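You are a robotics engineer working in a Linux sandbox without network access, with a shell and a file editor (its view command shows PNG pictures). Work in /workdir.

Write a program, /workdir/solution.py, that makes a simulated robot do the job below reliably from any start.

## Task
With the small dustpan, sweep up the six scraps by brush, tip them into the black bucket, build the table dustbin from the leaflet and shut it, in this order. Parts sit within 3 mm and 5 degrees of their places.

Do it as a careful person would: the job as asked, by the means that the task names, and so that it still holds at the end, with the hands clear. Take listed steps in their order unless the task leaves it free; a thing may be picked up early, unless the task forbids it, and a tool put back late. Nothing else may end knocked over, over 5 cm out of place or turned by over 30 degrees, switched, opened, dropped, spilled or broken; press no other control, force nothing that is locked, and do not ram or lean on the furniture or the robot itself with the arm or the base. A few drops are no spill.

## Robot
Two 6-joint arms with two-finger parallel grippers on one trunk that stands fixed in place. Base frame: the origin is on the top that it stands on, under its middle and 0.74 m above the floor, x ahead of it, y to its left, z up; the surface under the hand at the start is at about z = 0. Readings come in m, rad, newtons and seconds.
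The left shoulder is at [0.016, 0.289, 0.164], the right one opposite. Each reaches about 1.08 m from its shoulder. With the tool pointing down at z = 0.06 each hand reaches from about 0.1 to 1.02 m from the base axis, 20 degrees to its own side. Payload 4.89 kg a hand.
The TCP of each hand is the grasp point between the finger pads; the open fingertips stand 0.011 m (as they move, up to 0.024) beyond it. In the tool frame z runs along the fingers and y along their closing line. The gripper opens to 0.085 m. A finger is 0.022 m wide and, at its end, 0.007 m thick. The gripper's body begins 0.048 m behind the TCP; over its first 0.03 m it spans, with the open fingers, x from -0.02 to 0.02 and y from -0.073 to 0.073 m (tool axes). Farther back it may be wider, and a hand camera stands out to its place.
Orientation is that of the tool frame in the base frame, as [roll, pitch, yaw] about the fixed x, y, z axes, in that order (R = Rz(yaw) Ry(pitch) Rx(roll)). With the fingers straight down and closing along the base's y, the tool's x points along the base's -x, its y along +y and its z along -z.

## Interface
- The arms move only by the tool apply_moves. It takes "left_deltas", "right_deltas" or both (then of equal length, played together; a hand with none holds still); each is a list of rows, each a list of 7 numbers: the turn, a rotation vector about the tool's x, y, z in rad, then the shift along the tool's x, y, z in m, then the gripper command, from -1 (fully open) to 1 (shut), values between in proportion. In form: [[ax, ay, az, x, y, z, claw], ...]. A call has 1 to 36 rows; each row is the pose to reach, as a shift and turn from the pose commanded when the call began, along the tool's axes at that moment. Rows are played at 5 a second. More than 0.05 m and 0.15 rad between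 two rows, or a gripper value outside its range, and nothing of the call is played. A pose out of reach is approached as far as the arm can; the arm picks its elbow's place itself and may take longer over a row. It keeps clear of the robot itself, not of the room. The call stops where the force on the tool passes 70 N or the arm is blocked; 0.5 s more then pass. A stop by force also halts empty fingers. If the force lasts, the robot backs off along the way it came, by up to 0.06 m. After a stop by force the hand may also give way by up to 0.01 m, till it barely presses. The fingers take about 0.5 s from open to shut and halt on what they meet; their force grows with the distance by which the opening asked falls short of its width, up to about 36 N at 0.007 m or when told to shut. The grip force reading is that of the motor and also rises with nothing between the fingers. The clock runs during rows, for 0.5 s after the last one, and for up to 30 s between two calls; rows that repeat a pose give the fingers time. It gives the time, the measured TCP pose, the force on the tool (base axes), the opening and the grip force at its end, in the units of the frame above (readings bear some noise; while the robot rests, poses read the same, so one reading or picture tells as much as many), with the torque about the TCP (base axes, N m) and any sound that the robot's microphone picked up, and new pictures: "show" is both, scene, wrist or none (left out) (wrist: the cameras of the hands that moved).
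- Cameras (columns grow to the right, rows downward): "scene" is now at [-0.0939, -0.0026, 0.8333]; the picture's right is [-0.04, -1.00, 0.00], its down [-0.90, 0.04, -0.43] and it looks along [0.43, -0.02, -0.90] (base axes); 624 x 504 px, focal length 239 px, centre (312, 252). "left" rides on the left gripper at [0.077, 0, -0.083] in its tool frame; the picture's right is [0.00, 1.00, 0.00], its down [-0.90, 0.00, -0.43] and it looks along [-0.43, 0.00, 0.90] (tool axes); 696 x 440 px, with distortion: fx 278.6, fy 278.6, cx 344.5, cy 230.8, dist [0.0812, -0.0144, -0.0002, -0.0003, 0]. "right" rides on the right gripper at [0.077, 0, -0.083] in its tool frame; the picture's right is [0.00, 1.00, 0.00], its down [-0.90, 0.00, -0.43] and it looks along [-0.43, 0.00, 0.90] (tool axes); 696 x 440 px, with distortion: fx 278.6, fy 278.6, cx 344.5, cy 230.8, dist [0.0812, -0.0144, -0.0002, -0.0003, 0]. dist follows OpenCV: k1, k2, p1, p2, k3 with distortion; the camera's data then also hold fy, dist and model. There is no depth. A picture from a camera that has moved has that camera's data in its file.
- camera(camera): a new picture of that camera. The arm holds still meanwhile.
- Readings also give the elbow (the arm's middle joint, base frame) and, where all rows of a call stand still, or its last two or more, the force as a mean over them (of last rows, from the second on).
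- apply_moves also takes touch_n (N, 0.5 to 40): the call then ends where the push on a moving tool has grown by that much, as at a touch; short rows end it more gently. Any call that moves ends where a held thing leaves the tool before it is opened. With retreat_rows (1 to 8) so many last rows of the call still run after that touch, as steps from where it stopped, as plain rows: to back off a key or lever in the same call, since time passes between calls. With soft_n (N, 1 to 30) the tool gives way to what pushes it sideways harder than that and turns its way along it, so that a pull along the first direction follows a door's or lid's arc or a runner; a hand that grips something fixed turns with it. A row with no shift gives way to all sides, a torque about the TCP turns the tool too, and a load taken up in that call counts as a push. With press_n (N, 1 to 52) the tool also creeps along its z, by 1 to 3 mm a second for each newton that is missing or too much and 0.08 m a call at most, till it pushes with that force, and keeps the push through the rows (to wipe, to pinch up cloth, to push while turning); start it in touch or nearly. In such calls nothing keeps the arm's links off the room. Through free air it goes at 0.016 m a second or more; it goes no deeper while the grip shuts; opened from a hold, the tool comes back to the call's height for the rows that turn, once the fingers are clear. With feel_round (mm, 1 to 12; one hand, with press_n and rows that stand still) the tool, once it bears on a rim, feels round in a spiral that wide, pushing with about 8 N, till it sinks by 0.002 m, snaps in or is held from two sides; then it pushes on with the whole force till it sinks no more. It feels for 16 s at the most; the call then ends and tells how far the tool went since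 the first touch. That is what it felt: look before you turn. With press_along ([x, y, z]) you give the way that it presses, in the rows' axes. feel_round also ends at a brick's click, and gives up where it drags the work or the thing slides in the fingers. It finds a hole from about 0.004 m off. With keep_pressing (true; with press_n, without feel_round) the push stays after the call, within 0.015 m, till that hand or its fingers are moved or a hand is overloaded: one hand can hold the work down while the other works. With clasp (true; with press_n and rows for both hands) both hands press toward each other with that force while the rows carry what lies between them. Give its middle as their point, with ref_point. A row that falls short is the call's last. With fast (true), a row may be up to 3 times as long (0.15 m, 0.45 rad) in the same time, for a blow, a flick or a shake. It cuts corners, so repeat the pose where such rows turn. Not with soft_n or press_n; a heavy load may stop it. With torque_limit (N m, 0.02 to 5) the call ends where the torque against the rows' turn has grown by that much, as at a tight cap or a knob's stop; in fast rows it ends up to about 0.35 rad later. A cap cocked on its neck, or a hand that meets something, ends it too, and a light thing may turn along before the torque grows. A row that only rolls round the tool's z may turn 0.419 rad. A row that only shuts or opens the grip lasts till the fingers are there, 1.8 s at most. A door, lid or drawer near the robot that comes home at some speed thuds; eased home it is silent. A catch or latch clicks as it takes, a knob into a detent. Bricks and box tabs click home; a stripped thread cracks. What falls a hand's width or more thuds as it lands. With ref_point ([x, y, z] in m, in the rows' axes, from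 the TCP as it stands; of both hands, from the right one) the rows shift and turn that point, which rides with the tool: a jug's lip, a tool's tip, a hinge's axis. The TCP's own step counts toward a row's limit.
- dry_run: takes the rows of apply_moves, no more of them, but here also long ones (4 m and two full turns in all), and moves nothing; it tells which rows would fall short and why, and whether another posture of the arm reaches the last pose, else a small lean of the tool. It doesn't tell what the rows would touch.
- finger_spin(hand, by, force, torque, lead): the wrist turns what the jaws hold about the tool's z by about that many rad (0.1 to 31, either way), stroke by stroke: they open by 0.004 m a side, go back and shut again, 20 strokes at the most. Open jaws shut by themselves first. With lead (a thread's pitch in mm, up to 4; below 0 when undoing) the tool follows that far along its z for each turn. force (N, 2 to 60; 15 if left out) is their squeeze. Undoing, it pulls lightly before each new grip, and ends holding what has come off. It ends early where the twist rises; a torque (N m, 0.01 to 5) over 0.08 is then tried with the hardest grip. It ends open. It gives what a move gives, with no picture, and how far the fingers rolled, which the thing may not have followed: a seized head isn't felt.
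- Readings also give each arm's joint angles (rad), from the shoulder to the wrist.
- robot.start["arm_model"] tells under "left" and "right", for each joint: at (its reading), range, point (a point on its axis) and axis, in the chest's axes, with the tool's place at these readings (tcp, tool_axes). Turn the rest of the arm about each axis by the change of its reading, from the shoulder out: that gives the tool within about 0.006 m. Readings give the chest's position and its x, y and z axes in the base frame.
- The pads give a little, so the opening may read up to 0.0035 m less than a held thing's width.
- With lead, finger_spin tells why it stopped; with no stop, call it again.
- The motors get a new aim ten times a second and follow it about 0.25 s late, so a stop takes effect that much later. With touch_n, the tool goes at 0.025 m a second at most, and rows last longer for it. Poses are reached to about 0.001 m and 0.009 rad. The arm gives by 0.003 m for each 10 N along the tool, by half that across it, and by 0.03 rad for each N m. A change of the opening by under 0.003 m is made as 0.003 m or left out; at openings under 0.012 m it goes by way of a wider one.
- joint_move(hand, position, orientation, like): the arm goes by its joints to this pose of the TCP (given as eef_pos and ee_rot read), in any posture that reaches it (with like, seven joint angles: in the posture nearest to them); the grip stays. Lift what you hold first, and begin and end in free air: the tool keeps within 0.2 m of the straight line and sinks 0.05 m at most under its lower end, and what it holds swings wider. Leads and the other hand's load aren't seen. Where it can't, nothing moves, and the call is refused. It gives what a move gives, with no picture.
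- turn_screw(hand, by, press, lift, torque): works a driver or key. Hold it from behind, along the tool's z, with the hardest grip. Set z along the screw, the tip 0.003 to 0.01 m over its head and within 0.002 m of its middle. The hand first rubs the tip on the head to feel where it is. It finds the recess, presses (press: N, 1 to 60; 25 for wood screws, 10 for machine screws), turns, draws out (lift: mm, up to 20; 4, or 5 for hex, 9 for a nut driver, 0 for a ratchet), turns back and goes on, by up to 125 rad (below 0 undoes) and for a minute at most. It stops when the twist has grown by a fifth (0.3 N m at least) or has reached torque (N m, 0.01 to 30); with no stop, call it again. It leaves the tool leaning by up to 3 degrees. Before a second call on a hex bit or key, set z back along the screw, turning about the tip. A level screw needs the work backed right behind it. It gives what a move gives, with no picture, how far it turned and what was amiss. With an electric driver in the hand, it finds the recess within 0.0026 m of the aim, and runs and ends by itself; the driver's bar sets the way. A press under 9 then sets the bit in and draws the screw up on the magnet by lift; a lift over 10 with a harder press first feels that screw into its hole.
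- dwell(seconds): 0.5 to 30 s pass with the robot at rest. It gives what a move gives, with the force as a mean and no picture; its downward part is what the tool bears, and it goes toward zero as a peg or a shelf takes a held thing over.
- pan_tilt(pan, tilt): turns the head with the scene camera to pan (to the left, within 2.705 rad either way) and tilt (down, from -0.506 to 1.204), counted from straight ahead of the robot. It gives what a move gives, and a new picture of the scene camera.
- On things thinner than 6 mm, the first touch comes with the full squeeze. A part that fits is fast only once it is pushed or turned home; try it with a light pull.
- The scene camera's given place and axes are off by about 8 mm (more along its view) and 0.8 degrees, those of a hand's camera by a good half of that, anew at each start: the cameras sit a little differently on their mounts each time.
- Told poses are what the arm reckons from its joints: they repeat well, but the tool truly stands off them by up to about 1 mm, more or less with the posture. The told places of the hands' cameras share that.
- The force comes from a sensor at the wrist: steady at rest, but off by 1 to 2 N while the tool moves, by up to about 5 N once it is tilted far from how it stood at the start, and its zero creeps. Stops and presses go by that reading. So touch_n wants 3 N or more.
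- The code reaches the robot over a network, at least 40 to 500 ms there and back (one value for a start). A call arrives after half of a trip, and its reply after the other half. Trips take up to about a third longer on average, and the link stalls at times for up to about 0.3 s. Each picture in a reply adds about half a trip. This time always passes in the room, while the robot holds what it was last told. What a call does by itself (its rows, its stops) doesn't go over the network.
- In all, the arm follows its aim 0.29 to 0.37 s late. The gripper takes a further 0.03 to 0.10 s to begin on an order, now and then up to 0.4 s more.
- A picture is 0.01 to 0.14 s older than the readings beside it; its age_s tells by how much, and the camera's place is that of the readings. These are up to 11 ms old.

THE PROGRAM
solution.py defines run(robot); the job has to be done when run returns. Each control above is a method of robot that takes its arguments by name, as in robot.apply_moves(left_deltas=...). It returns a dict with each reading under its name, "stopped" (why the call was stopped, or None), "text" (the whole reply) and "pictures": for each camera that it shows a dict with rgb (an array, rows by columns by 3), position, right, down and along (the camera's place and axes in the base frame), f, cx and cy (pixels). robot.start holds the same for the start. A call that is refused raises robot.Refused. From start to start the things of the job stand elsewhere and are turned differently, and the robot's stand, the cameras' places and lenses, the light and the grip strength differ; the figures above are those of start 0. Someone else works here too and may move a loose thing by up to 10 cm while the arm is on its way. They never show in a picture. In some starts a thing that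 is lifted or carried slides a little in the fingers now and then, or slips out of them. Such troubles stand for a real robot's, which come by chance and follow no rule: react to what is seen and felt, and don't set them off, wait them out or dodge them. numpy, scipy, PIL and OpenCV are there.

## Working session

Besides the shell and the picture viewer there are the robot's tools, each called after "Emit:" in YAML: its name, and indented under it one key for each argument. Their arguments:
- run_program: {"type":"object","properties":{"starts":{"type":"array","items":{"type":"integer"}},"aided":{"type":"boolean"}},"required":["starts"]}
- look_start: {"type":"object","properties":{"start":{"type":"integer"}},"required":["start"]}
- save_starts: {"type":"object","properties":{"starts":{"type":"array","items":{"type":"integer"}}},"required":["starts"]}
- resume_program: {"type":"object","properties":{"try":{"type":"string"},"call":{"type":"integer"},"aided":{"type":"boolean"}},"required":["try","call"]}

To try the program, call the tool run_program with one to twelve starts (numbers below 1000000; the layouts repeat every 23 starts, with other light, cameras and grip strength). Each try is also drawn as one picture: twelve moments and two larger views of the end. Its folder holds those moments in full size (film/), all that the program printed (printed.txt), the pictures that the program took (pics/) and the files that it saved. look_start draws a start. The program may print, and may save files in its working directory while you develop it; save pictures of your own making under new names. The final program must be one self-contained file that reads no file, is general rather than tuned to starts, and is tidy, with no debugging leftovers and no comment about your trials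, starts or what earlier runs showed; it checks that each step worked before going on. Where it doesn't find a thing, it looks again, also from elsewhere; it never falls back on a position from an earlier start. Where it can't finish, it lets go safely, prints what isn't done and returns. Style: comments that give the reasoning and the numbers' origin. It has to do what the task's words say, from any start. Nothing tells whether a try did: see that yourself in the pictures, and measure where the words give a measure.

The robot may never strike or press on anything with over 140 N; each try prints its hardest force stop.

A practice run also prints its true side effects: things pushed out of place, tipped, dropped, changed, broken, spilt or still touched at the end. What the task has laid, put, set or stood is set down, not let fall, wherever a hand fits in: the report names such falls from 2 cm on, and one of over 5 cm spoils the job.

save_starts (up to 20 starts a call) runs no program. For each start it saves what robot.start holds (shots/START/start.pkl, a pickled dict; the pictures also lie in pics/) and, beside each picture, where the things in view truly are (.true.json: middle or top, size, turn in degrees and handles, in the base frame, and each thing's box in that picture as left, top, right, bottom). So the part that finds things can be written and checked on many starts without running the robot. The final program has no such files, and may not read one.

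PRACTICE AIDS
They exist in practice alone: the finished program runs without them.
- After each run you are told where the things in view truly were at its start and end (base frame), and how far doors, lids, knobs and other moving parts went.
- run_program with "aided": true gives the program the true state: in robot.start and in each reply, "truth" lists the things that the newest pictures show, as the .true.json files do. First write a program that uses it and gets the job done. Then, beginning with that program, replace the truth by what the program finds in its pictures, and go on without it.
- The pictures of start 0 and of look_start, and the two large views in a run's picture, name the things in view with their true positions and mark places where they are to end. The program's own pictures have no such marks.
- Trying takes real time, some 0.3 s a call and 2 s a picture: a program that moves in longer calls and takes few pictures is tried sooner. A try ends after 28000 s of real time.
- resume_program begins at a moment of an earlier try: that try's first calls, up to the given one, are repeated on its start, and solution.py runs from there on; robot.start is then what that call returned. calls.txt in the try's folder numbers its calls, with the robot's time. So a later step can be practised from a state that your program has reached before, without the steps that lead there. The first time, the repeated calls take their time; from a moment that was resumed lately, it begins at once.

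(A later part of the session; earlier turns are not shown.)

Emit:
run_program:
  starts: [48,49,50,51,52,53,54,55,56,57,58,59]

```text
start 48: the program ran to its end; ended at 2448 s after 1225 calls; force stops 0; side effects: none; picture: runs/065_start48/film.png
truly, at the start (base frame, m): small dustpan middle [0.277, -0.431, 0.02], turned 163.0 degrees; black bucket middle [0.258, 0.391, 0.057], turned 120.0 degrees; bin plinth middle [0.218, 0.0, 0.011], turned -125.0 degrees; small bag roll middle [0.356, 0.044, 0.013], turned -116.0 degrees; small bag roll middle [0.367, -0.257, 0.013], turned -55.0 degrees; charcoal pod middle [0.367, 0.3, 0.012], turned -115.0 degrees; liner hoop middle [0.401, 0.17, 0.006], turned -110.0 degrees; bin shell middle [0.245, 0.188, 0.069], turned 87.0 degrees; lid collar middle [0.536, 0.39, 0.018], turned 161.0 degrees; brush comb middle [0.438, -0.235, 0.011], turned -85.0 degrees; brush hook middle [0.397, -0.028, 0.012], turned 20.0 degrees; label clip middle [0.361, -0.094, 0.009], turned 104.0 degrees; leaflet middle [0.614, 0.018, 0.133], turned -90.0 degrees; hand brush middle [0.435, -0.292, 0.042], turned -10.0 degrees; table bin lid middle [0.513, 0.323, 0.085], turned to 96.0 degrees (shut 0.0, open 96.0); bristles middle [0.436, -0.284, 0.015], turned to -0.0 degrees (shut -45.0, open 45.0)
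truly, at the end (base frame, m): small dustpan middle [0.293, -0.434, 0.02], turned 174.0 degrees; bin plinth middle [0.22, 0.0, 0.011], turned -125.0 degrees; bin shell middle [0.22, 0.0, 0.081], turned 55.0 degrees; lid collar middle [0.209, 0.007, 0.158], turned -125.0 degrees; brush comb middle [0.168, -0.075, 0.156], turned -125.0 degrees; brush hook middle [0.273, 0.076, 0.157], turned -125.0 degrees; label clip middle [0.156, 0.044, 0.156], turned -125.0 degrees; hand brush middle [0.434, -0.292, 0.042], turned -10.0 degrees; bristles middle [0.432, -0.301, 0.015], turned to -0.1 degrees (shut -45.0, open 45.0); bristles middle [0.435, -0.284, 0.015], turned to 0.1 degrees (shut -45.0, open 45.0); table bin lid middle [0.22, 0.0, 0.171], turned to 0.2 degrees (shut 0.0, open 96.0); leaflet middle [0.614, 0.018, 0.133], turned -90.0 degrees
truly, parts that move: table bin lid turns from 0 (shut) to 96 (open) degrees: 96 at the start, -0 to 96 on the way, 0.2 at the end; bristles turns from -45 (shut) to 45 (open) degrees: -0 at the start, -0.1 to 0.1 on the way, 0.1 at the end; bristles turns from -45 (shut) to 45 (open) degrees: -0 at the start, -0.2 to -0 on the way, -0.2 at the end; bristles turns from -45 (shut) to 45 (open) degrees: -0 at the start, -0 to -0 on the way, -0 at the end; bristles turns from -45 (shut) to 45 (open) degrees: -0.1 at the start, -0.1 to -0.1 on the way, -0.1 at the end; bristles turns from -45 (shut) to 45 (open) degrees: -0.2 at the start, -0.2 to -0.1 on the way, -0.1 at the end; bristles turns from -45 (shut) to 45 (open) degrees: -0.1 at the start, -0.1 to -0.1 on the way, -0.1 at the end; bristles turns from -45 (shut) to 45 (open) degrees: -0.1 at the start, -0.1 to -0.1 on the way, -0.1 at the end

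start 49: the program ran to its end; ended at 2417 s after 1274 calls; force stops 0; side effects: none; picture: runs/065_start49/film.png
truly, at the start (base frame, m): small dustpan middle [0.23, -0.369, 0.02], turned -37.0 degrees; black bucket middle [0.226, 0.39, 0.057], turned 167.0 degrees; bin plinth middle [0.265, -0.009, 0.011], turned 171.0 degrees; small bag roll middle [0.398, 0.09, 0.013], turned -171.0 degrees; small bag roll middle [0.326, 0.274, 0.013], turned -170.0 degrees; charcoal pod middle [0.39, -0.03, 0.012], turned 177.0 degrees; liner hoop middle [0.458, 0.147, 0.006], turned -84.0 degrees; bin shell middle [0.304, 0.108, 0.069], turned -25.0 degrees; lid collar middle [0.461, 0.42, 0.018], turned 20.0 degrees; brush comb middle [0.516, -0.265, 0.011], turned -44.0 degrees; brush hook middle [0.465, 0.027, 0.012], turned -171.0 degrees; label clip middle [0.372, -0.148, 0.009], turned 173.0 degrees; hand brush middle [0.435, -0.292, 0.042], turned -10.0 degrees; leaflet middle [0.614, 0.018, 0.133], turned -90.0 degrees; bristles middle [0.436, -0.284, 0.015], turned to -0.0 degrees (shut -45.0, open 45.0); table bin lid middle [0.437, 0.486, 0.085], turned to 96.0 degrees (shut 0.0, open 96.0)
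truly, at the end (base frame, m): small dustpan middle [0.243, -0.38, 0.02], turned -48.0 degrees; bin plinth middle [0.283, 0.02, 0.011], turned 91.0 degrees; bin shell middle [0.283, 0.02, 0.081], turned -89.0 degrees; lid collar middle [0.27, 0.019, 0.158], turned -89.0 degrees; brush comb middle [0.284, -0.072, 0.156], turned -89.0 degrees; brush hook middle [0.281, 0.112, 0.157], turned -89.0 degrees; label clip middle [0.205, 0.019, 0.156], turned -89.0 degrees; hand brush middle [0.435, -0.291, 0.042], turned -9.0 degrees; table bin lid middle [0.283, 0.02, 0.171], turned to 0.2 degrees (shut 0.0, open 96.0); bristles middle [0.434, -0.3, 0.015], turned to 0.2 degrees (shut -45.0, open 45.0); bristles middle [0.437, -0.283, 0.015], turned to -0.0 degrees (shut -45.0, open 45.0); leaflet middle [0.614, 0.018, 0.133], turned -90.0 degrees
truly, parts that move: bristles turns from -45 (shut) to 45 (open) degrees: -0 at the start, -0.1 to 0.6 on the way, -0 at the end; table bin lid turns from 0 (shut) to 96 (open) degrees: 96 at the start, -0 to 96 on the way, 0.2 at the end; bristles turns from -45 (shut) to 45 (open) degrees: -0 at the start, -0 to -0 on the way, -0 at the end; bristles turns from -45 (shut) to 45 (open) degrees: -0 at the start, -0 to -0 on the way, -0 at the end; bristles turns from -45 (shut) to 45 (open) degrees: -0 at the start, -0 to -0 on the way, -0 at the end; bristles turns from -45 (shut) to 45 (open) degrees: -0.3 at the start, -0.3 to 0.2 on the way, 0.2 at the end; bristles turns from -45 (shut) to 45 (open) degrees: -0 at the start, -0 to -0 on the way, -0 at the end; bristles turns from -45 (shut) to 45 (open) degrees: -0.1 at the start, -0.1 to -0.1 on the way, -0.1 at the end

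start 50: the program ran to its end; ended at 4423 s after 2190 calls; force stops 0; side effects: none; picture: runs/065_start50/film.png
truly, at the start (base frame, m): small dustpan middle [0.133, -0.637, 0.02], turned 75.0 degrees; black bucket middle [0.202, 0.244, 0.057], turned 133.0 degrees; bin plinth middle [0.149, -0.18, 0.011], turned 64.0 degrees; small bag roll middle [0.41, -0.307, 0.013], turned 62.0 degrees; small bag roll middle [0.309, -0.225, 0.013], turned 167.0 degrees; charcoal pod middle [0.367, -0.498, 0.012], turned -169.0 degrees; liner hoop middle [0.393, -0.023, 0.006], turned -88.0 degrees; bin shell middle [0.149, 0.048, 0.069], turned 137.0 degrees; lid collar middle [0.458, 0.222, 0.018], turned 25.0 degrees; brush comb middle [0.309, -0.549, 0.011], turned -120.0 degrees; label clip middle [0.294, -0.096, 0.009], turned -150.0 degrees; leaflet middle [0.565, -0.158, 0.133], turned -89.0 degrees; hand brush middle [0.385, -0.442, 0.042], turned -10.0 degrees; bristles middle [0.386, -0.434, 0.015], turned to -0.0 degrees (shut -45.0, open 45.0); torn wrapper corner middle [0.285, -0.408, 0.006], turned 68.0 degrees; table bin lid middle [0.429, 0.285, 0.085], turned to 96.0 degrees (shut 0.0, open 96.0)
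truly, at the end (base frame, m): small dustpan middle [0.133, -0.637, 0.02], turned 76.0 degrees; bin plinth middle [0.321, 0.043, 0.011], turned -90.0 degrees; bin shell middle [0.321, 0.043, 0.081], turned 90.0 degrees; lid collar middle [0.309, 0.043, 0.158], turned -90.0 degrees; brush comb middle [0.322, -0.049, 0.156], turned -90.0 degrees; brush hook middle [0.321, 0.135, 0.157], turned -89.0 degrees; label clip middle [0.244, 0.042, 0.156], turned -89.0 degrees; table bin lid middle [0.322, 0.043, 0.171], turned to 0.2 degrees (shut 0.0, open 96.0); hand brush middle [0.388, -0.442, 0.042], turned -10.0 degrees; bristles middle [0.389, -0.434, 0.015], turned to 0.0 degrees (shut -45.0, open 45.0); leaflet middle [0.565, -0.158, 0.133], turned -89.0 degrees
truly, parts that move: bristles turns from -45 (shut) to 45 (open) degrees: -0 at the start, -1.3 to 0.2 on the way, 0 at the end; table bin lid turns from 0 (shut) to 96 (open) degrees: 96 at the start, -0 to 96 on the way, 0.2 at the end; bristles turns from -45 (shut) to 45 (open) degrees: -0 at the start, -0 to 0.1 on the way, 0.1 at the end; bristles turns from -45 (shut) to 45 (open) degrees: -0 at the start, -0.5 to -0 on the way, -0.5 at the end; bristles turns from -45 (shut) to 45 (open) degrees: 0.2 at the start, 0.2 to 0.2 on the way, 0.2 at the end; bristles turns from -45 (shut) to 45 (open) degrees: 0.2 at the start, 0.2 to 0.2 on the way, 0.2 at the end; bristles turns from -45 (shut) to 45 (open) degrees: 0.1 at the start, 0.1 to 0.1 on the way, 0.1 at the end; bristles turns from -45 (shut) to 45 (open) degrees: 0.2 at the start, 0.2 to 0.2 on the way, 0.2 at the end

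start 51: the program ran to its end; ended at 2063 s after 1043 calls; force stops 0; side effects: none; picture: runs/065_start51/film.png
truly, at the start (base frame, m): small dustpan middle [0.195, -0.226, 0.02], turned -93.0 degrees; black bucket middle [0.323, 0.497, 0.057], turned 112.0 degrees; bin plinth middle [0.241, 0.092, 0.011], turned -156.0 degrees; small bag roll middle [0.534, -0.17, 0.013], turned -54.0 degrees; small bag roll middle [0.403, -0.121, 0.013], turned -145.0 degrees; charcoal pod middle [0.37, -0.044, 0.012], turned -15.0 degrees; liner hoop middle [0.41, 0.241, 0.006], turned -101.0 degrees; bin shell middle [0.238, 0.296, 0.069], turned -86.0 degrees; lid collar middle [0.563, 0.449, 0.018], turned 6.0 degrees; brush comb middle [0.356, 0.071, 0.011], turned -105.0 degrees; brush hook middle [0.381, 0.011, 0.012], turned 40.0 degrees; label clip middle [0.453, 0.072, 0.009], turned -20.0 degrees; table bin lid middle [0.556, 0.518, 0.085], turned to 96.0 degrees (shut 0.0, open 96.0); leaflet middle [0.614, 0.118, 0.133], turned -90.0 degrees; hand brush middle [0.435, -0.192, 0.042], turned -10.0 degrees; bristles middle [0.436, -0.184, 0.015], turned to -0.0 degrees (shut -45.0, open 45.0)
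truly, at the end (base frame, m): small dustpan middle [0.195, -0.227, 0.02], turned -93.0 degrees; bin plinth middle [0.201, 0.076, 0.011], turned 91.0 degrees; bin shell middle [0.201, 0.076, 0.081], turned 91.0 degrees; lid collar middle [0.188, 0.076, 0.158], turned -89.0 degrees; brush comb middle [0.202, -0.016, 0.156], turned -89.0 degrees; brush hook middle [0.2, 0.168, 0.157], turned -89.0 degrees; label clip middle [0.123, 0.075, 0.156], turned -90.0 degrees; leaflet middle [0.614, 0.118, 0.133], turned -90.0 degrees; table bin lid middle [0.201, 0.076, 0.171], turned to 0.2 degrees (shut 0.0, open 96.0); hand brush middle [0.431, -0.191, 0.042], turned -10.0 degrees; bristles middle [0.43, -0.2, 0.015], turned to -0.0 degrees (shut -45.0, open 45.0); bristles middle [0.433, -0.183, 0.015], turned to 0.0 degrees (shut -45.0, open 45.0)
truly, parts that move: table bin lid turns from 0 (shut) to 96 (open) degrees: 96 at the start, -0 to 96 on the way, 0.2 at the end; bristles turns from -45 (shut) to 45 (open) degrees: -0 at the start, -0 to -0 on the way, -0 at the end; bristles turns from -45 (shut) to 45 (open) degrees: -0 at the start, -0.3 to -0 on the way, -0.3 at the end; bristles turns from -45 (shut) to 45 (open) degrees: -0 at the start, -0.4 to -0 on the way, -0.4 at the end; bristles turns from -45 (shut) to 45 (open) degrees: -0.2 at the start, -0.2 to -0.1 on the way, -0.1 at the end; bristles turns from -45 (shut) to 45 (open) degrees: -0.2 at the start, -0.2 to -0.1 on the way, -0.1 at the end; bristles turns from -45 (shut) to 45 (open) degrees: -0.1 at the start, -0.1 to -0.1 on the way, -0.1 at the end; bristles turns from -45 (shut) to 45 (open) degrees: -0.1 at the start, -0.1 to -0.1 on the way, -0.1 at the end

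start 52: the program ran to its end; ended at 1913 s after 1078 calls; force stops 0; side effects: none; picture: runs/065_start52/film.png
truly, at the start (base frame, m): small dustpan middle [0.186, -0.226, 0.02], turned 23.0 degrees; black bucket middle [0.25, 0.52, 0.057], turned -151.0 degrees; bin plinth middle [0.27, 0.098, 0.011], turned -90.0 degrees; small bag roll middle [0.436, 0.103, 0.013], turned -124.0 degrees; small bag roll middle [0.127, 0.099, 0.013], turned -110.0 degrees; charcoal pod middle [0.57, -0.165, 0.012], turned -73.0 degrees; liner hoop middle [0.405, 0.252, 0.006], turned -82.0 degrees; bin shell middle [0.223, 0.268, 0.069], turned 173.0 degrees; lid collar middle [0.508, 0.513, 0.018], turned 64.0 degrees; brush comb middle [0.351, -0.172, 0.011], turned 146.0 degrees; brush hook middle [0.494, -0.162, 0.012], turned -161.0 degrees; label clip middle [0.135, -0.026, 0.009], turned -124.0 degrees; leaflet middle [0.618, 0.11, 0.133], turned -87.0 degrees; paper crumb middle [0.385, -0.024, 0.007], turned 14.0 degrees; torn wrapper corner middle [0.389, -0.093, 0.006], turned 67.0 degrees; milk sweet wrapper middle [0.33, -0.048, 0.007], turned -92.0 degrees
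truly, at the end (base frame, m): small dustpan middle [0.202, -0.221, 0.02], turned 12.0 degrees; bin plinth middle [0.303, 0.003, 0.011], turned 90.0 degrees; bin shell middle [0.303, 0.003, 0.081], turned 90.0 degrees; lid collar middle [0.291, 0.003, 0.158], turned -89.0 degrees; brush comb middle [0.304, -0.089, 0.156], turned -89.0 degrees; brush hook middle [0.302, 0.095, 0.157], turned -89.0 degrees; label clip middle [0.226, 0.002, 0.156], turned -89.0 degrees; table bin lid middle [0.304, 0.003, 0.171], turned to 0.2 degrees (shut 0.0, open 96.0); leaflet middle [0.618, 0.11, 0.133], turned -87.0 degrees; hand brush middle [0.437, -0.199, 0.042], turned -19.0 degrees; bristles middle [0.434, -0.207, 0.015], turned to -0.0 degrees (shut -45.0, open 45.0); bristles middle [0.44, -0.191, 0.015], turned to 0.0 degrees (shut -45.0, open 45.0)
truly, parts that move: table bin lid turns from 0 (shut) to 96 (open) degrees: 96 at the start, -0 to 96 on the way, 0.2 at the end; bristles turns from -45 (shut) to 45 (open) degrees: -0 at the start, -0 to -0 on the way, -0 at the end; bristles turns from -45 (shut) to 45 (open) degrees: -0 at the start, -0 to 0.1 on the way, 0 at the end; bristles turns from -45 (shut) to 45 (open) degrees: -0 at the start, -0 to 0.3 on the way, -0 at the end; bristles turns from -45 (shut) to 45 (open) degrees: 0.1 at the start, 0 to 0.1 on the way, 0 at the end; bristles turns from -45 (shut) to 45 (open) degrees: 0.3 at the start, 0.1 to 0.3 on the way, 0.1 at the end; bristles turns from -45 (shut) to 45 (open) degrees: 0 at the start, 0 to 0 on the way, 0 at the end; bristles turns from -45 (shut) to 45 (open) degrees: 0.1 at the start, 0.1 to 0.1 on the way, 0.1 at the end

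start 53: the program ran to its end; ended at 2398 s after 1202 calls; force stops 0; side effects: none; picture: runs/065_start53/film.png
truly, at the start (base frame, m): small dustpan middle [0.272, -0.545, 0.02], turned 111.0 degrees; black bucket middle [0.209, 0.271, 0.057], turned -100.0 degrees; bin plinth middle [0.189, -0.133, 0.011], turned -156.0 degrees; small bag roll middle [0.533, -0.393, 0.013], turned 114.0 degrees; small bag roll middle [0.331, -0.395, 0.013], turned 4.0 degrees; charcoal pod middle [0.46, 0.135, 0.012], turned 164.0 degrees; liner hoop middle [0.379, -0.044, 0.006], turned 101.0 degrees; bin shell middle [0.209, 0.081, 0.069], turned -73.0 degrees; lid collar middle [0.421, 0.304, 0.018], turned -74.0 degrees; brush comb middle [0.38, 0.121, 0.011], turned -153.0 degrees; brush hook middle [0.43, -0.454, 0.012], turned -153.0 degrees; label clip middle [0.469, -0.238, 0.009], turned 174.0 degrees; leaflet middle [0.61, -0.063, 0.133], turned -90.0 degrees; hand brush middle [0.435, -0.392, 0.042], turned -10.0 degrees; bristles middle [0.434, -0.4, 0.015], turned to -0.0 degrees (shut -45.0, open 45.0); bristles middle [0.436, -0.384, 0.015], turned to -0.0 degrees (shut -45.0, open 45.0)
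truly, at the end (base frame, m): small dustpan middle [0.282, -0.557, 0.02], turned 122.0 degrees; black bucket middle [0.24, -0.098, 0.103], turned 90.0 degrees; bin plinth middle [0.241, -0.099, 0.011], turned 90.0 degrees; bin shell middle [0.241, -0.099, 0.081], turned -90.0 degrees; lid collar middle [0.228, -0.099, 0.158], turned -90.0 degrees; brush comb middle [0.241, -0.191, 0.156], turned -90.0 degrees; brush hook middle [0.241, -0.007, 0.157], turned -90.0 degrees; label clip middle [0.163, -0.099, 0.156], turned -90.0 degrees; hand brush middle [0.439, -0.393, 0.042], turned -10.0 degrees; bristles middle [0.44, -0.384, 0.015], turned to -0.0 degrees (shut -45.0, open 45.0); table bin lid middle [0.241, -0.099, 0.171], turned to 0.2 degrees (shut 0.0, open 96.0)
truly, parts that move: bristles turns from -45 (shut) to 45 (open) degrees: -0 at the start, -0.1 to -0 on the way, -0.1 at the end; bristles turns from -45 (shut) to 45 (open) degrees: -0 at the start, -0 to 0.1 on the way, -0 at the end; table bin lid turns from 0 (shut) to 96 (open) degrees: 96 at the start, -0 to 96 on the way, 0.2 at the end; bristles turns from -45 (shut) to 45 (open) degrees: -0 at the start, -0.2 to -0 on the way, -0 at the end; bristles turns from -45 (shut) to 45 (open) degrees: -0.2 at the start, -0.2 to -0 on the way, -0 at the end; bristles turns from -45 (shut) to 45 (open) degrees: 0 at the start, 0 to 0 on the way, -0 at the end; bristles turns from -45 (shut) to 45 (open) degrees: -0.2 at the start, -0.2 to -0 on the way, -0 at the end; bristles turns from -45 (shut) to 45 (open) degrees: -0.2 at the start, -0.2 to -0.2 on the way, -0.2 at the end

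start 54: the program ran to its end; ended at 2284 s after 1134 calls; force stops 0; side effects: none; picture: runs/065_start54/film.png
truly, at the start (base frame, m): black bucket middle [0.27, 0.327, 0.057], turned -97.0 degrees; bin plinth middle [0.201, -0.048, 0.011], turned 125.0 degrees; small bag roll middle [0.442, -0.03, 0.013], turned -98.0 degrees; small bag roll middle [0.435, -0.095, 0.013], turned -131.0 degrees; charcoal pod middle [0.302, -0.317, 0.012], turned -166.0 degrees; liner hoop middle [0.384, 0.128, 0.006], turned -16.0 degrees; bin shell middle [0.202, 0.159, 0.069], turned -104.0 degrees; lid collar middle [0.566, 0.337, 0.018], turned -81.0 degrees; brush comb middle [0.354, -0.077, 0.011], turned 80.0 degrees; brush hook middle [0.417, -0.225, 0.012], turned -2.0 degrees; label clip middle [0.195, -0.24, 0.009], turned -117.0 degrees; leaflet middle [0.612, -0.026, 0.133], turned -90.0 degrees; table bin lid middle [0.635, 0.348, 0.085], turned to 96.0 degrees (shut 0.0, open 96.0); hand brush middle [0.435, -0.342, 0.042], turned -10.0 degrees; bristles middle [0.433, -0.351, 0.015], turned to -0.0 degrees (shut -45.0, open 45.0); bristles middle [0.436, -0.334, 0.015], turned to -0.0 degrees (shut -45.0, open 45.0)
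truly, at the end (base frame, m): small dustpan middle [0.246, -0.424, 0.02], turned -98.0 degrees; black bucket middle [0.201, -0.047, 0.103], turned -57.0 degrees; bin plinth middle [0.201, -0.047, 0.011], turned 123.0 degrees; bin shell middle [0.201, -0.047, 0.081], turned -57.0 degrees; lid collar middle [0.191, -0.055, 0.158], turned -56.0 degrees; brush comb middle [0.252, -0.124, 0.156], turned -56.0 degrees; brush hook middle [0.15, 0.029, 0.157], turned -55.0 degrees; label clip middle [0.137, -0.091, 0.156], turned -56.0 degrees; hand brush middle [0.432, -0.341, 0.042], turned -10.0 degrees; bristles middle [0.431, -0.35, 0.015], turned to -0.0 degrees (shut -45.0, open 45.0); bristles middle [0.434, -0.333, 0.015], turned to -0.0 degrees (shut -45.0, open 45.0); leaflet middle [0.612, -0.026, 0.133], turned -90.0 degrees
truly, parts that move: table bin lid turns from 0 (shut) to 96 (open) degrees: 96 at the start, -0 to 96 on the way, 0.2 at the end; bristles turns from -45 (shut) to 45 (open) degrees: -0 at the start, -0 to -0 on the way, -0 at the end; bristles turns from -45 (shut) to 45 (open) degrees: -0 at the start, -0 to -0 on the way, -0 at the end; bristles turns from -45 (shut) to 45 (open) degrees: -0 at the start, -0 to -0 on the way, -0 at the end; bristles turns from -45 (shut) to 45 (open) degrees: -0.2 at the start, -0.2 to -0.2 on the way, -0.2 at the end; bristles turns from -45 (shut) to 45 (open) degrees: -0.2 at the start, -0.2 to -0.2 on the way, -0.2 at the end; bristles turns from -45 (shut) to 45 (open) degrees: -0.2 at the start, -0.2 to -0.2 on the way, -0.2 at the end; bristles turns from -45 (shut) to 45 (open) degrees: -0.1 at the start, -0.1 to -0.1 on the way, -0.1 at the end

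start 55: the program ran to its end; ended at 2561 s after 1173 calls; force stops 0; side effects: none; picture: runs/065_start55/film.png
truly, at the start (base frame, m): small dustpan middle [0.219, -0.535, 0.02], turned 89.0 degrees; black bucket middle [0.25, 0.314, 0.057], turned 83.0 degrees; bin plinth middle [0.165, -0.106, 0.011], turned -50.0 degrees; small bag roll middle [0.332, -0.178, 0.013], turned -105.0 degrees; small bag roll middle [0.519, -0.33, 0.013], turned 60.0 degrees; charcoal pod middle [0.415, -0.159, 0.012], turned 157.0 degrees; liner hoop middle [0.377, 0.044, 0.006], turned -81.0 degrees; bin shell middle [0.185, 0.105, 0.069], turned -6.0 degrees; lid collar middle [0.53, 0.276, 0.018], turned 51.0 degrees; brush comb middle [0.447, -0.255, 0.011], turned 19.0 degrees; brush hook middle [0.32, -0.124, 0.012], turned -15.0 degrees; label clip middle [0.363, -0.259, 0.009], turned 5.0 degrees; leaflet middle [0.614, -0.082, 0.133], turned -90.0 degrees; hand brush middle [0.435, -0.392, 0.042], turned -10.0 degrees; bristles middle [0.434, -0.4, 0.015], turned to -0.0 degrees (shut -45.0, open 45.0); bristles middle [0.436, -0.384, 0.015], turned to -0.0 degrees (shut -45.0, open 45.0)
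truly, at the end (base frame, m): small dustpan middle [0.22, -0.535, 0.02], turned 89.0 degrees; black bucket middle [0.2, -0.064, 0.103], turned -112.0 degrees; bin plinth middle [0.2, -0.065, 0.011], turned -112.0 degrees; bin shell middle [0.2, -0.065, 0.081], turned -112.0 degrees; lid collar middle [0.188, -0.06, 0.158], turned -111.0 degrees; brush comb middle [0.167, -0.15, 0.156], turned -111.0 degrees; brush hook middle [0.234, 0.022, 0.157], turned -111.0 degrees; label clip middle [0.128, -0.036, 0.156], turned -112.0 degrees; hand brush middle [0.434, -0.392, 0.042], turned -10.0 degrees; bristles middle [0.435, -0.384, 0.015], turned to -0.0 degrees (shut -45.0, open 45.0)
truly, parts that move: bristles turns from -45 (shut) to 45 (open) degrees: -0 at the start, -0 to -0 on the way, -0 at the end; bristles turns from -45 (shut) to 45 (open) degrees: -0 at the start, -0 to 0.4 on the way, 0.4 at the end; table bin lid turns from 0 (shut) to 96 (open) degrees: 96 at the start, -0 to 96 on the way, 0.2 at the end; bristles turns from -45 (shut) to 45 (open) degrees: -0 at the start, -0 to -0 on the way, -0 at the end; bristles turns from -45 (shut) to 45 (open) degrees: 0.3 at the start, 0.3 to 0.3 on the way, 0.3 at the end; bristles turns from -45 (shut) to 45 (open) degrees: 0.2 at the start, 0.2 to 0.2 on the way, 0.2 at the end; bristles turns from -45 (shut) to 45 (open) degrees: 0.3 at the start, 0.2 to 0.3 on the way, 0.2 at the end; bristles turns from -45 (shut) to 45 (open) degrees: 0.2 at the start, 0.2 to 0.2 on the way, 0.2 at the end

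start 56: the program ran to its end; ended at 2241 s after 1085 calls; force stops 0; side effects: none; picture: runs/065_start56/film.png
truly, at the start (base frame, m): small dustpan middle [0.258, -0.525, 0.02], turned 97.0 degrees; black bucket middle [0.207, 0.307, 0.057], turned -146.0 degrees; bin plinth middle [0.169, -0.1, 0.011], turned -163.0 degrees; small bag roll middle [0.394, -0.169, 0.013], turned -163.0 degrees; small bag roll middle [0.294, -0.142, 0.013], turned 47.0 degrees; charcoal pod middle [0.423, 0.2, 0.012], turned -86.0 degrees; liner hoop middle [0.43, 0.068, 0.006], turned -87.0 degrees; bin shell middle [0.218, 0.097, 0.069], turned -108.0 degrees; lid collar middle [0.432, 0.395, 0.018], turned 110.0 degrees; brush comb middle [0.413, -0.263, 0.011], turned -40.0 degrees; brush hook middle [0.333, -0.076, 0.012], turned -9.0 degrees; label clip middle [0.307, -0.401, 0.009], turned -38.0 degrees; hand brush middle [0.435, -0.392, 0.042], turned -10.0 degrees; bristles middle [0.434, -0.4, 0.015], turned to -0.0 degrees (shut -45.0, open 45.0); bristles middle [0.436, -0.384, 0.015], turned to -0.0 degrees (shut -45.0, open 45.0); leaflet middle [0.616, -0.097, 0.133], turned -89.0 degrees
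truly, at the end (base frame, m): small dustpan middle [0.261, -0.526, 0.02], turned 97.0 degrees; black bucket middle [0.202, -0.081, 0.103], turned 90.0 degrees; bin plinth middle [0.202, -0.081, 0.011], turned 90.0 degrees; bin shell middle [0.202, -0.081, 0.081], turned -90.0 degrees; lid collar middle [0.189, -0.081, 0.158], turned -90.0 degrees; brush comb middle [0.202, -0.172, 0.156], turned -90.0 degrees; brush hook middle [0.202, 0.012, 0.157], turned -90.0 degrees; label clip middle [0.124, -0.081, 0.156], turned -90.0 degrees; hand brush middle [0.434, -0.392, 0.042], turned -10.0 degrees; bristles middle [0.432, -0.401, 0.015], turned to 0.0 degrees (shut -45.0, open 45.0); bristles middle [0.435, -0.384, 0.015], turned to 0.0 degrees (shut -45.0, open 45.0); table bin lid middle [0.202, -0.081, 0.171], turned to 0.2 degrees (shut 0.0, open 96.0)
truly, parts that move: bristles turns from -45 (shut) to 45 (open) degrees: -0 at the start, -0 to -0 on the way, -0 at the end; bristles turns from -45 (shut) to 45 (open) degrees: -0 at the start, -0 to -0 on the way, -0 at the end; table bin lid turns from 0 (shut) to 96 (open) degrees: 96 at the start, -0 to 96 on the way, 0.2 at the end; bristles turns from -45 (shut) to 45 (open) degrees: -0 at the start, -0.1 to 0.3 on the way, 0 at the end; bristles turns from -45 (shut) to 45 (open) degrees: -0.2 at the start, -0.2 to -0.2 on the way, -0.2 at the end; bristles turns from -45 (shut) to 45 (open) degrees: -0.4 at the start, -0.4 to -0.4 on the way, -0.4 at the end; bristles turns from -45 (shut) to 45 (open) degrees: -0.2 at the start, -0.2 to -0.2 on the way, -0.2 at the end; bristles turns from -45 (shut) to 45 (open) degrees: -0.3 at the start, -0.3 to -0.3 on the way, -0.3 at the end

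start 57: the program ran to its end; ended at 6012 s after 3077 calls; force stops 0; side effects: none; picture: runs/065_start57/film.png
truly, at the start (base frame, m): small dustpan middle [0.236, -0.433, 0.02], turned -66.0 degrees; black bucket middle [0.231, 0.44, 0.057], turned 105.0 degrees; bin plinth middle [0.218, 0.011, 0.011], turned 162.0 degrees; small bag roll middle [0.397, 0.009, 0.013], turned -118.0 degrees; small bag roll middle [0.372, -0.106, 0.013], turned 93.0 degrees; liner hoop middle [0.435, 0.123, 0.006], turned -90.0 degrees; bin shell middle [0.26, 0.186, 0.069], turned -90.0 degrees; lid collar middle [0.486, 0.409, 0.018], turned 31.0 degrees; brush comb middle [0.479, -0.217, 0.011], turned -86.0 degrees; brush hook middle [0.549, -0.238, 0.012], turned -51.0 degrees; label clip middle [0.104, -0.135, 0.009], turned 84.0 degrees; leaflet middle [0.613, 0.043, 0.133], turned -93.0 degrees; hand brush middle [0.435, -0.292, 0.042], turned -10.0 degrees; bristles middle [0.433, -0.301, 0.015], turned to -0.0 degrees (shut -45.0, open 45.0); torn wrapper corner middle [0.368, -0.214, 0.006], turned 87.0 degrees; table bin lid middle [0.45, 0.469, 0.085], turned to 96.0 degrees (shut 0.0, open 96.0)
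truly, at the end (base frame, m): small dustpan middle [0.262, -0.304, 0.02], turned -90.0 degrees; black bucket middle [0.47, -0.44, 0.057], turned 152.0 degrees; bin plinth middle [0.28, 0.02, 0.011], turned 90.0 degrees; small bag roll middle [0.48, -0.43, 0.017], turned 42.0 degrees; small bag roll middle [0.28, -0.018, 0.025], turned 90.0 degrees; charcoal pod middle [0.461, -0.463, 0.018], turned 141.0 degrees; liner hoop middle [0.43, 0.137, 0.006], turned -86.0 degrees; bin shell middle [0.26, 0.186, 0.069], turned -90.0 degrees; lid collar middle [0.486, 0.409, 0.018], turned 31.0 degrees; brush comb middle [0.479, -0.217, 0.011], turned -86.0 degrees; brush hook middle [0.549, -0.238, 0.012], turned -51.0 degrees; label clip middle [0.105, -0.126, 0.009], turned 88.0 degrees; hand brush middle [0.435, -0.292, 0.042], turned -10.0 degrees; table bin lid middle [0.45, 0.469, 0.085], turned to 96.0 degrees (shut 0.0, open 96.0); paper crumb middle [0.449, -0.406, 0.012], turned -159.0 degrees; torn wrapper corner middle [0.462, -0.395, 0.011], turned 152.0 degrees
truly, parts that move: bristles turns from -45 (shut) to 45 (open) degrees: -0 at the start, -0.2 to 0.1 on the way, 0 at the end; table bin lid turns from 0 (shut) to 96 (open) degrees: 96 at the start, 96 to 96 on the way, 96 at the end; bristles turns from -45 (shut) to 45 (open) degrees: -0 at the start, -0.4 to 0.1 on the way, 0.1 at the end; bristles turns from -45 (shut) to 45 (open) degrees: -0 at the start, -0 to -0 on the way, 0 at the end; bristles turns from -45 (shut) to 45 (open) degrees: 0.1 at the start, 0 to 0.1 on the way, 0 at the end; bristles turns from -45 (shut) to 45 (open) degrees: -0.1 at the start, -0.1 to 0 on the way, 0 at the end; bristles turns from -45 (shut) to 45 (open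) degrees: 0.1 at the start, 0 to 0.1 on the way, 0 at the end; bristles turns from -45 (shut) to 45 (open) degrees: -0.1 at the start, -0.1 to -0.1 on the way, -0.1 at the end
Stopped: TIME CAP

start 58: the program ran to its end; ended at 2507 s after 1269 calls; force stops 0; side effects: none; picture: runs/065_start58/film.png
truly, at the start (base frame, m): small dustpan middle [0.246, -0.449, 0.02], turned -47.0 degrees; black bucket middle [0.326, 0.351, 0.057], turned 54.0 degrees; bin plinth middle [0.196, -0.045, 0.011], turned -35.0 degrees; small bag roll middle [0.467, -0.086, 0.013], turned -40.0 degrees; small bag roll middle [0.329, -0.08, 0.013], turned -173.0 degrees; charcoal pod middle [0.355, -0.22, 0.012], turned 0.0 degrees; liner hoop middle [0.418, 0.036, 0.006], turned -163.0 degrees; bin shell middle [0.202, 0.167, 0.069], turned -21.0 degrees; lid collar middle [0.528, 0.306, 0.018], turned 177.0 degrees; brush comb middle [0.478, -0.281, 0.011], turned 8.0 degrees; brush hook middle [0.429, -0.178, 0.012], turned -129.0 degrees; label clip middle [0.512, -0.338, 0.009], turned 103.0 degrees; leaflet middle [0.62, -0.032, 0.133], turned -92.0 degrees; hand brush middle [0.435, -0.342, 0.042], turned -10.0 degrees; bristles middle [0.436, -0.334, 0.015], turned to -0.0 degrees (shut -45.0, open 45.0); table bin lid middle [0.525, 0.237, 0.085], turned to 96.0 degrees (shut 0.0, open 96.0)
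truly, at the end (base frame, m): small dustpan middle [0.248, -0.448, 0.02], turned -46.0 degrees; bin plinth middle [0.242, -0.017, 0.011], turned 89.0 degrees; bin shell middle [0.242, -0.017, 0.081], turned 88.0 degrees; lid collar middle [0.229, -0.017, 0.158], turned -92.0 degrees; brush comb middle [0.239, -0.109, 0.156], turned -92.0 degrees; brush hook middle [0.245, 0.075, 0.157], turned -92.0 degrees; label clip middle [0.164, -0.015, 0.156], turned -92.0 degrees; hand brush middle [0.434, -0.342, 0.042], turned -9.0 degrees; bristles middle [0.433, -0.35, 0.015], turned to 0.0 degrees (shut -45.0, open 45.0); bristles middle [0.435, -0.334, 0.015], turned to -0.1 degrees (shut -45.0, open 45.0); table bin lid middle [0.242, -0.017, 0.171], turned to 0.2 degrees (shut 0.0, open 96.0)
truly, parts that move: bristles turns from -45 (shut) to 45 (open) degrees: -0 at the start, -0.1 to 0.3 on the way, 0 at the end; table bin lid turns from 0 (shut) to 96 (open) degrees: 96 at the start, -0 to 96 on the way, 0.2 at the end; bristles turns from -45 (shut) to 45 (open) degrees: -0 at the start, -0 to 0.3 on the way, 0.3 at the end; bristles turns from -45 (shut) to 45 (open) degrees: -0 at the start, -0 to 0.2 on the way, 0.2 at the end; bristles turns from -45 (shut) to 45 (open) degrees: 0.3 at the start, 0.2 to 0.3 on the way, 0.2 at the end; bristles turns from -45 (shut) to 45 (open) degrees: 0.2 at the start, 0.2 to 0.2 on the way, 0.2 at the end; bristles turns from -45 (shut) to 45 (open) degrees: 0.1 at the start, 0.1 to 0.1 on the way, 0.1 at the end; bristles turns from -45 (shut) to 45 (open) degrees: 0.1 at the start, 0.1 to 0.1 on the way, 0.1 at the end

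start 59: the program ran to its end; ended at 2083 s after 1159 calls; force stops 0; side effects: none; picture: runs/065_start59/film.png
truly, at the start (base frame, m): small dustpan middle [0.1, -0.243, 0.02], turned -71.0 degrees; black bucket middle [0.26, 0.531, 0.057], turned 34.0 degrees; bin plinth middle [0.208, 0.097, 0.011], turned 25.0 degrees; small bag roll middle [0.463, 0.029, 0.013], turned -77.0 degrees; small bag roll middle [0.293, -0.013, 0.013], turned -98.0 degrees; charcoal pod middle [0.375, -0.051, 0.012], turned 22.0 degrees; liner hoop middle [0.388, 0.182, 0.006], turned -128.0 degrees; bin shell middle [0.217, 0.304, 0.069], turned 0.0 degrees; lid collar middle [0.469, 0.459, 0.018], turned -162.0 degrees; brush comb middle [0.441, -0.084, 0.011], turned -45.0 degrees; brush hook middle [0.296, -0.202, 0.012], turned 13.0 degrees; label clip middle [0.393, -0.146, 0.009], turned 32.0 degrees; leaflet middle [0.622, 0.121, 0.133], turned -88.0 degrees; table bin lid middle [0.49, 0.392, 0.085], turned to 96.0 degrees (shut 0.0, open 96.0); hand brush middle [0.435, -0.192, 0.042], turned -10.0 degrees; bristles middle [0.436, -0.184, 0.015], turned to -0.0 degrees (shut -45.0, open 45.0)
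truly, at the end (base frame, m): small dustpan middle [0.102, -0.242, 0.02], turned -73.0 degrees; bin plinth middle [0.243, 0.078, 0.011], turned -70.0 degrees; bin shell middle [0.243, 0.078, 0.081], turned -70.0 degrees; lid collar middle [0.231, 0.074, 0.158], turned -70.0 degrees; brush comb middle [0.274, -0.008, 0.156], turned -70.0 degrees; brush hook middle [0.211, 0.165, 0.157], turned -70.0 degrees; label clip middle [0.17, 0.052, 0.156], turned -70.0 degrees; table bin lid middle [0.243, 0.078, 0.171], turned to 0.2 degrees (shut 0.0, open 96.0); leaflet middle [0.622, 0.121, 0.133], turned -88.0 degrees; hand brush middle [0.434, -0.192, 0.042], turned -10.0 degrees; bristles middle [0.433, -0.201, 0.015], turned to 0.0 degrees (shut -45.0, open 45.0); bristles middle [0.435, -0.184, 0.015], turned to -0.0 degrees (shut -45.0, open 45.0)
truly, parts that move: table bin lid turns from 0 (shut) to 96 (open) degrees: 96 at the start, -0 to 96 on the way, 0.2 at the end; bristles turns from -45 (shut) to 45 (open) degrees: -0 at the start, -0 to -0 on the way, 0 at the end; bristles turns from -45 (shut) to 45 (open) degrees: -0 at the start, -0.1 to -0 on the way, 0 at the end; bristles turns from -45 (shut) to 45 (open) degrees: -0 at the start, -0.2 to -0 on the way, -0.1 at the end; bristles turns from -45 (shut) to 45 (open) degrees: -0.2 at the start, -0.2 to -0 on the way, -0 at the end; bristles turns from -45 (shut) to 45 (open) degrees: -0.1 at the start, -0.1 to -0 on the way, -0 at the end; bristles turns from -45 (shut) to 45 (open) degrees: -0.1 at the start, -0.1 to -0.1 on the way, -0.1 at the end; bristles turns from -45 (shut) to 45 (open) degrees: -0 at the start, -0 to -0 on the way, -0 at the end
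```

```bash
cd /workdir; for n in $(seq 48 59); do echo "== $n $(tail -1 runs/065_start$n/log.txt | cut -c1-14)"; grep -h "PRINT" runs/065_start$n/log.txt | sed 's/ \+/ /g; s/PRINT Trouble: //; s/stopped in row.*left the tool.*/DROP/' | cut -c1-110 | uniq | head -24; done; cd dev; for n in 13 14 15 16 17 19 20 22 0; do grep -v "^[0-9]*s calls" out/$n.txt | uniq | cut -c1-160 | tr '\n' ' '; done
```

```text
== 48 [1225  2448] E
== 49 [1274  2417] E
[ 197 391] the brush has slid down in the fingers.
[ 414 832] PRINT LEANT the right upper arm leant on something, up to 4 N
[ 470 939] the right hand fell 0.003 m and 0.10 rad short.
[ 794 1489] the right hand DROP
[ 897 1679] the left hand DROP
== 50 [2190  4423] E
[ 461 985] the brush has slid down in the fingers.
[ 559 1171] the right hand DROP
[ 785 1647] the right hand DROP
[1140 2345] the pod is not where it was.
[1349 2743] PRINT LEANT the left upper arm leant on something, up to 10 N
[1350 2748] PRINT LEANT the left upper arm leant on something, up to 8 N
[1786 3556] the left hand DROP
== 51 [1043  2063] E
== 52 [1078  1913] E
== 53 [1202  2398] E
[ 197 382] the brush has slid down in the fingers.
[ 747 1467] the right hand DROP
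== 54 [1134  2284] E
[ 785 1541] the right hand DROP
== 55 [1173  2561] E
[ 875 1859] the right hand DROP
== 56 [1085  2241] E
== 57 [3077  6012] E
[ 88 187] the right hand DROP
[ 265 533] the brush has slid down in the fingers.
[ 607 1212] the brush has slid down in the fingers.
[1064 2185] the brush has slid down in the fingers.
[1494 3087] the right hand DROP
[1931 3918] PRINT LEANT the right upper arm leant on something, up to 21 N
[1931 3918] the right hand fell 0.006 m and 0.06 rad short.
[1933 3922] PRINT LEANT the right upper arm leant on something, up to 54 N
[1934 3923] PRINT LEANT the right upper arm leant on something, up to 40 N
[1935 3924] PRINT LEANT the right upper arm leant on something, up to 30 N
[1936 3925] PRINT LEANT the right upper arm leant on something, up to 10 N
[1937 3928] PRINT LEANT the right upper arm leant on something, up to 10 N
[1938 3931] PRINT LEANT the right upper arm leant on something, up to 17 N
[1938 3931] the right hand DROP
[1940 3933] PRINT LEANT the right upper arm leant on something, up to 6 N
[1942 3935] the pan is not where it was.
[1985 4014] PRINT LEANT the right upper arm leant on something, up to 6 N
[1986 4016] PRINT LEANT the right upper arm leant on something, up to 5 N
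[2020 4076] PRINT LEANT the right upper arm leant on something, up to 5 N
[2021 4079] PRINT LEANT the right upper arm leant on something, up to 5 N
[2262 4476] the roll is not where it was.
[2295 4547] the roll is not where it was.
[2386 4723] the fingers did not close as they should on the roll.
[2477 4891] the fingers did not close as they should on the roll.
== 58 [1269  2507] E
[ 330 726] the right hand DROP
[ 357 784] the right hand DROP
[ 465 971] the right hand DROP
[ 720 1436] the left hand DROP
[ 757 1511] the left hand DROP
[1026 2009] the comb does not go down into its place.
== 59 [1159  2083] E
[ 148 274] the left hand DROP
[ 737 1300] the left hand DROP
--- 13 --- 14 --- 15 --- 16 --- 17 Trouble: the right hand finds no way to [0.08 0.09 0.22]. Trouble: the left hand finds no way to [0.08 0.09 0.21]. Trouble: the right hand finds no way to [0.08 0.09 0.21]. Trouble: the right hand finds no way to [0.08 0.09 0.22]. Trouble: the right hand finds no way to [0.08 0.09 0.21]. Stopped: the right hand finds no way to [0.08 0.09 0.21]. --- 19 --- 20 Trouble: the right hand finds no way to [ 0.16 -0.1   0.22]. --- 22 --- 0 
```

```bash
cd /workdir; grep -n "bring\|put_aside\|seat \|close_on\|PRINT\|tip\b\|drag\|locate\|fallen\|HEARD\| put " runs/065_start57/log.txt | sed 's/ \+/ /g' | cut -d: -f2- | cut -c1-120 | sed -n 14,110p
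```

```text
[ 72 134] put_aside roll
[ 72 134] close_on roll <right w60 c0.38 at[ 0. 0. 30.] lean0>
[ 83 179] put right to(410.0 -390.0 0.0 y-86 t0.0)
[ 88 187] PRINT Trouble: the right hand stopped in row 9 (right hand): the held thing left the tool; the commanded pose 
[ 105 218] locate roll 0.52 (403.9 -387.7 0.0 y-88 t0.0) 
[ 105 218] fallen roll pic 22 0.55 (404.3 -389.0 0.7 y-87 t6.0) 7s
[ 105 218] close_on roll <right w60 c0.36 at[ 0. 0. 30.] lean0>
[ 118 248] put right to(480.0 -410.0 0.0 y-133 t0.0)
[ 128 262] bring pan
[ 128 262] close_on pan <left w18 c1.22 at[ 0. 120. 44.] lean0>
[ 142 287] put left to(168.6 -216.9 0.0 y105 t0.0)
[ 163 328] close_on brush <right w34 c0.33 at[-3. 0. 55.] lean15>
[ 224 449] locate pan 0.65 (173.5 -216.5 21.2 y104 t10.4) 
[ 265 533] PRINT Trouble: the brush has slid down in the fingers.
[ 290 578] locate brush 0.55 (439.9 -294.6 0.0 y-9 t0.0) 
[ 290 578] close_on brush <right w34 c0.33 at[-3. 0. 55.] lean15>
[ 599 1191] locate pan 0.64 (153.4 -218.1 17.7 y107 t8.6) 
[ 607 1212] PRINT Trouble: the brush has slid down in the fingers.
[ 632 1256] locate brush 0.52 (440.9 -292.6 0.0 y-12 t0.0) 
[ 632 1256] close_on brush <right w34 c0.50 at[-4. 0. 59.] lean15>
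[ 865 1776] locate pan 0.63 (121.4 -222.6 12.1 y113 t5.7) 
[ 865 1776] put right to(435.6 -291.7 0.0 y-10 t0.0)
[ 884 1822] bring pan
[ 884 1822] close_on pan <right w3 c3.51 at[54. 62. 41.] lean30>
[ 895 1867] put right to(193.5 -231.9 0.0 y90 t0.0)
[ 905 1881] close_on brush <right w34 c0.33 at[-3. 0. 55.] lean15>
[ 960 1985] locate pan 0.65 (186.0 -236.9 24.7 y88 t13.5) 
[1064 2185] PRINT Trouble: the brush has slid down in the fingers.
[1089 2227] locate brush 0.57 (459.5 -295.6 0.0 y-6 t0.0) 
[1089 2227] close_on brush <right w34 c0.41 at[-3. 0. 55.] lean15>
[1428 2944] put right to(435.6 -291.7 0.0 y-10 t0.0)
[1438 2959] bring pan
[1438 2959] close_on pan <left w18 c0.78 at[ 0. 120. 44.] lean0>
[1452 3009] put left to(231.3 -183.5 0.0 y45 t0.0)
[1463 3025] close_on brush <right w34 c0.38 at[-3. 0. 55.] lean15>
[1494 3087] PRINT Trouble: the right hand stopped in row 7 (right hand): the held thing left the tool; the commanded pos
[1511 3109] locate brush 0.56 (387.4 -368.9 0.0 y45 t0.0) 
[1511 3109] fallen brush pic 224 0.62 (387.3 -367.8 0.8 y-135 t1.4) 11s
[1511 3109] close_on brush <right w34 c0.40 at[ 3. 0. 55.] lean15>
[1573 3244] put right to(435.6 -291.7 0.0 y-10 t0.0)
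[1586 3267] bring pan
[1586 3267] close_on pan <right w18 c0.25 at[ 0. 120. 44.] lean0>
[1597 3302] put right to(307.9 -328.8 0.0 y-135 t0.0)
[1609 3327] close_on brush <right w34 c0.37 at[-3. 0. 55.] lean15>
[1678 3471] put right to(435.6 -291.7 0.0 y-10 t0.0)
[1739 3564] bring pan
[1739 3564] close_on pan <right w18 c0.30 at[ 0. 123. 44.] lean15>
[1752 3589] put right to(57.3 -246.1 0.0 y-75 t0.0)
[1764 3608] close_on brush <right w34 c0.46 at[-3. 0. 55.] lean15>
[1826 3718] put right to(435.6 -291.7 0.0 y-10 t0.0)
[1874 3787] tip 0.0
[1874 3787] bring bucket
[1874 3787] close_on bucket <left w3 c1.39 at[ 2. 48. 120.] lean15>
[1888 3838] put left to(350.0 -140.0 0.0 y15 t0.0)
[1901 3863] close_on pan <right w18 c0.89 at[ 0. 126. 43.] lean42>
[1927 3907] HEARD thud, thud
[1931 3918] PRINT LEANT the right upper arm leant on something, up to 21 N
[1931 3918] PRINT Trouble: the right hand fell 0.006 m and 0.06 rad short.
[1933 3922] PRINT LEANT the right upper arm leant on something, up to 54 N
[1934 3923] PRINT LEANT the right upper arm leant on something, up to 40 N
[1935 3924] PRINT LEANT the right upper arm leant on something, up to 30 N
[1936 3925] PRINT LEANT the right upper arm leant on something, up to 10 N
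[1937 3928] PRINT LEANT the right upper arm leant on something, up to 10 N
[1938 3931] PRINT LEANT the right upper arm leant on something, up to 17 N
[1938 3931] RAISE Trouble the right hand stopped in row 6 (right hand): the held thing left the tool; the commanded pose
[1938 3931] PRINT Trouble: the right hand stopped in row 6 (right hand): the held thing left the tool; the commanded pos
[1938 3931] tip 0.25
[1938 3931] close_on pan <right w18 c1.10 at[ 0. 141. 43.] lean42>
[1940 3933] PRINT LEANT the right upper arm leant on something, up to 6 N
[1942 3935] RAISE Trouble the pan is not where it was in close_on
[1942 3935] PRINT Trouble: the pan is not where it was.
[1942 3935] tip 0.5
[1958 3960] locate pan 0.49 (70.7 -211.2 0.0 y-99 t0.0) 
[1958 3960] close_on pan <right w18 c0.95 at[ 0. 126. 43.] lean42>
[1985 4014] PRINT LEANT the right upper arm leant on something, up to 6 N
[1986 4016] PRINT LEANT the right upper arm leant on something, up to 5 N
[1990 4024] bring pan
[2007 4050] locate pan 0.53 (66.8 -211.1 0.0 y-99 t0.0) 
[2007 4050] close_on pan <right w18 c0.44 at[ 0. 123. 44.] lean15>
[2018 4073] put right to(159.2 -467.6 -0.0 y-77 t0.0)
[2020 4076] PRINT LEANT the right upper arm leant on something, up to 5 N
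[2021 4079] PRINT LEANT the right upper arm leant on something, up to 5 N
[2093 4202] bring pan
[2093 4202] close_on pan <right w18 c0.26 at[ 0. 123. 44.] lean15>
[2106 4228] put right to(178.0 -304.5 0.0 y-90 t0.0)
[2116 4241] close_on brush <right w34 c0.79 at[-7. 0. 54.] lean30>
[2147 4292] put right to(435.6 -291.7 0.0 y-10 t0.0)
[2195 4364] bring plinth
[2195 4364] close_on plinth <left w49 c0.43 at[ 0. 0. 35.] lean0>
[2206 4384] put left to(280.0 20.0 0.0 y-90 t0.0)
[2216 4399] seat roll 0.01
[2216 4399] close_on roll <right w60 c0.61 at[ 0. 0. 33.] lean0>
[2230 4423] put right to(279.7 -18.7 12.0 y-90 t0.0) plinth
[2257 4469] seat roll 0.01
[2257 4469] close_on roll <left w60 c0.77 at[ 0. 0. 30.] lean0>
[2262 4476] RAISE Trouble the roll is not where it was in close_on
[2262 4476] PRINT Trouble: the roll is not where it was.
```

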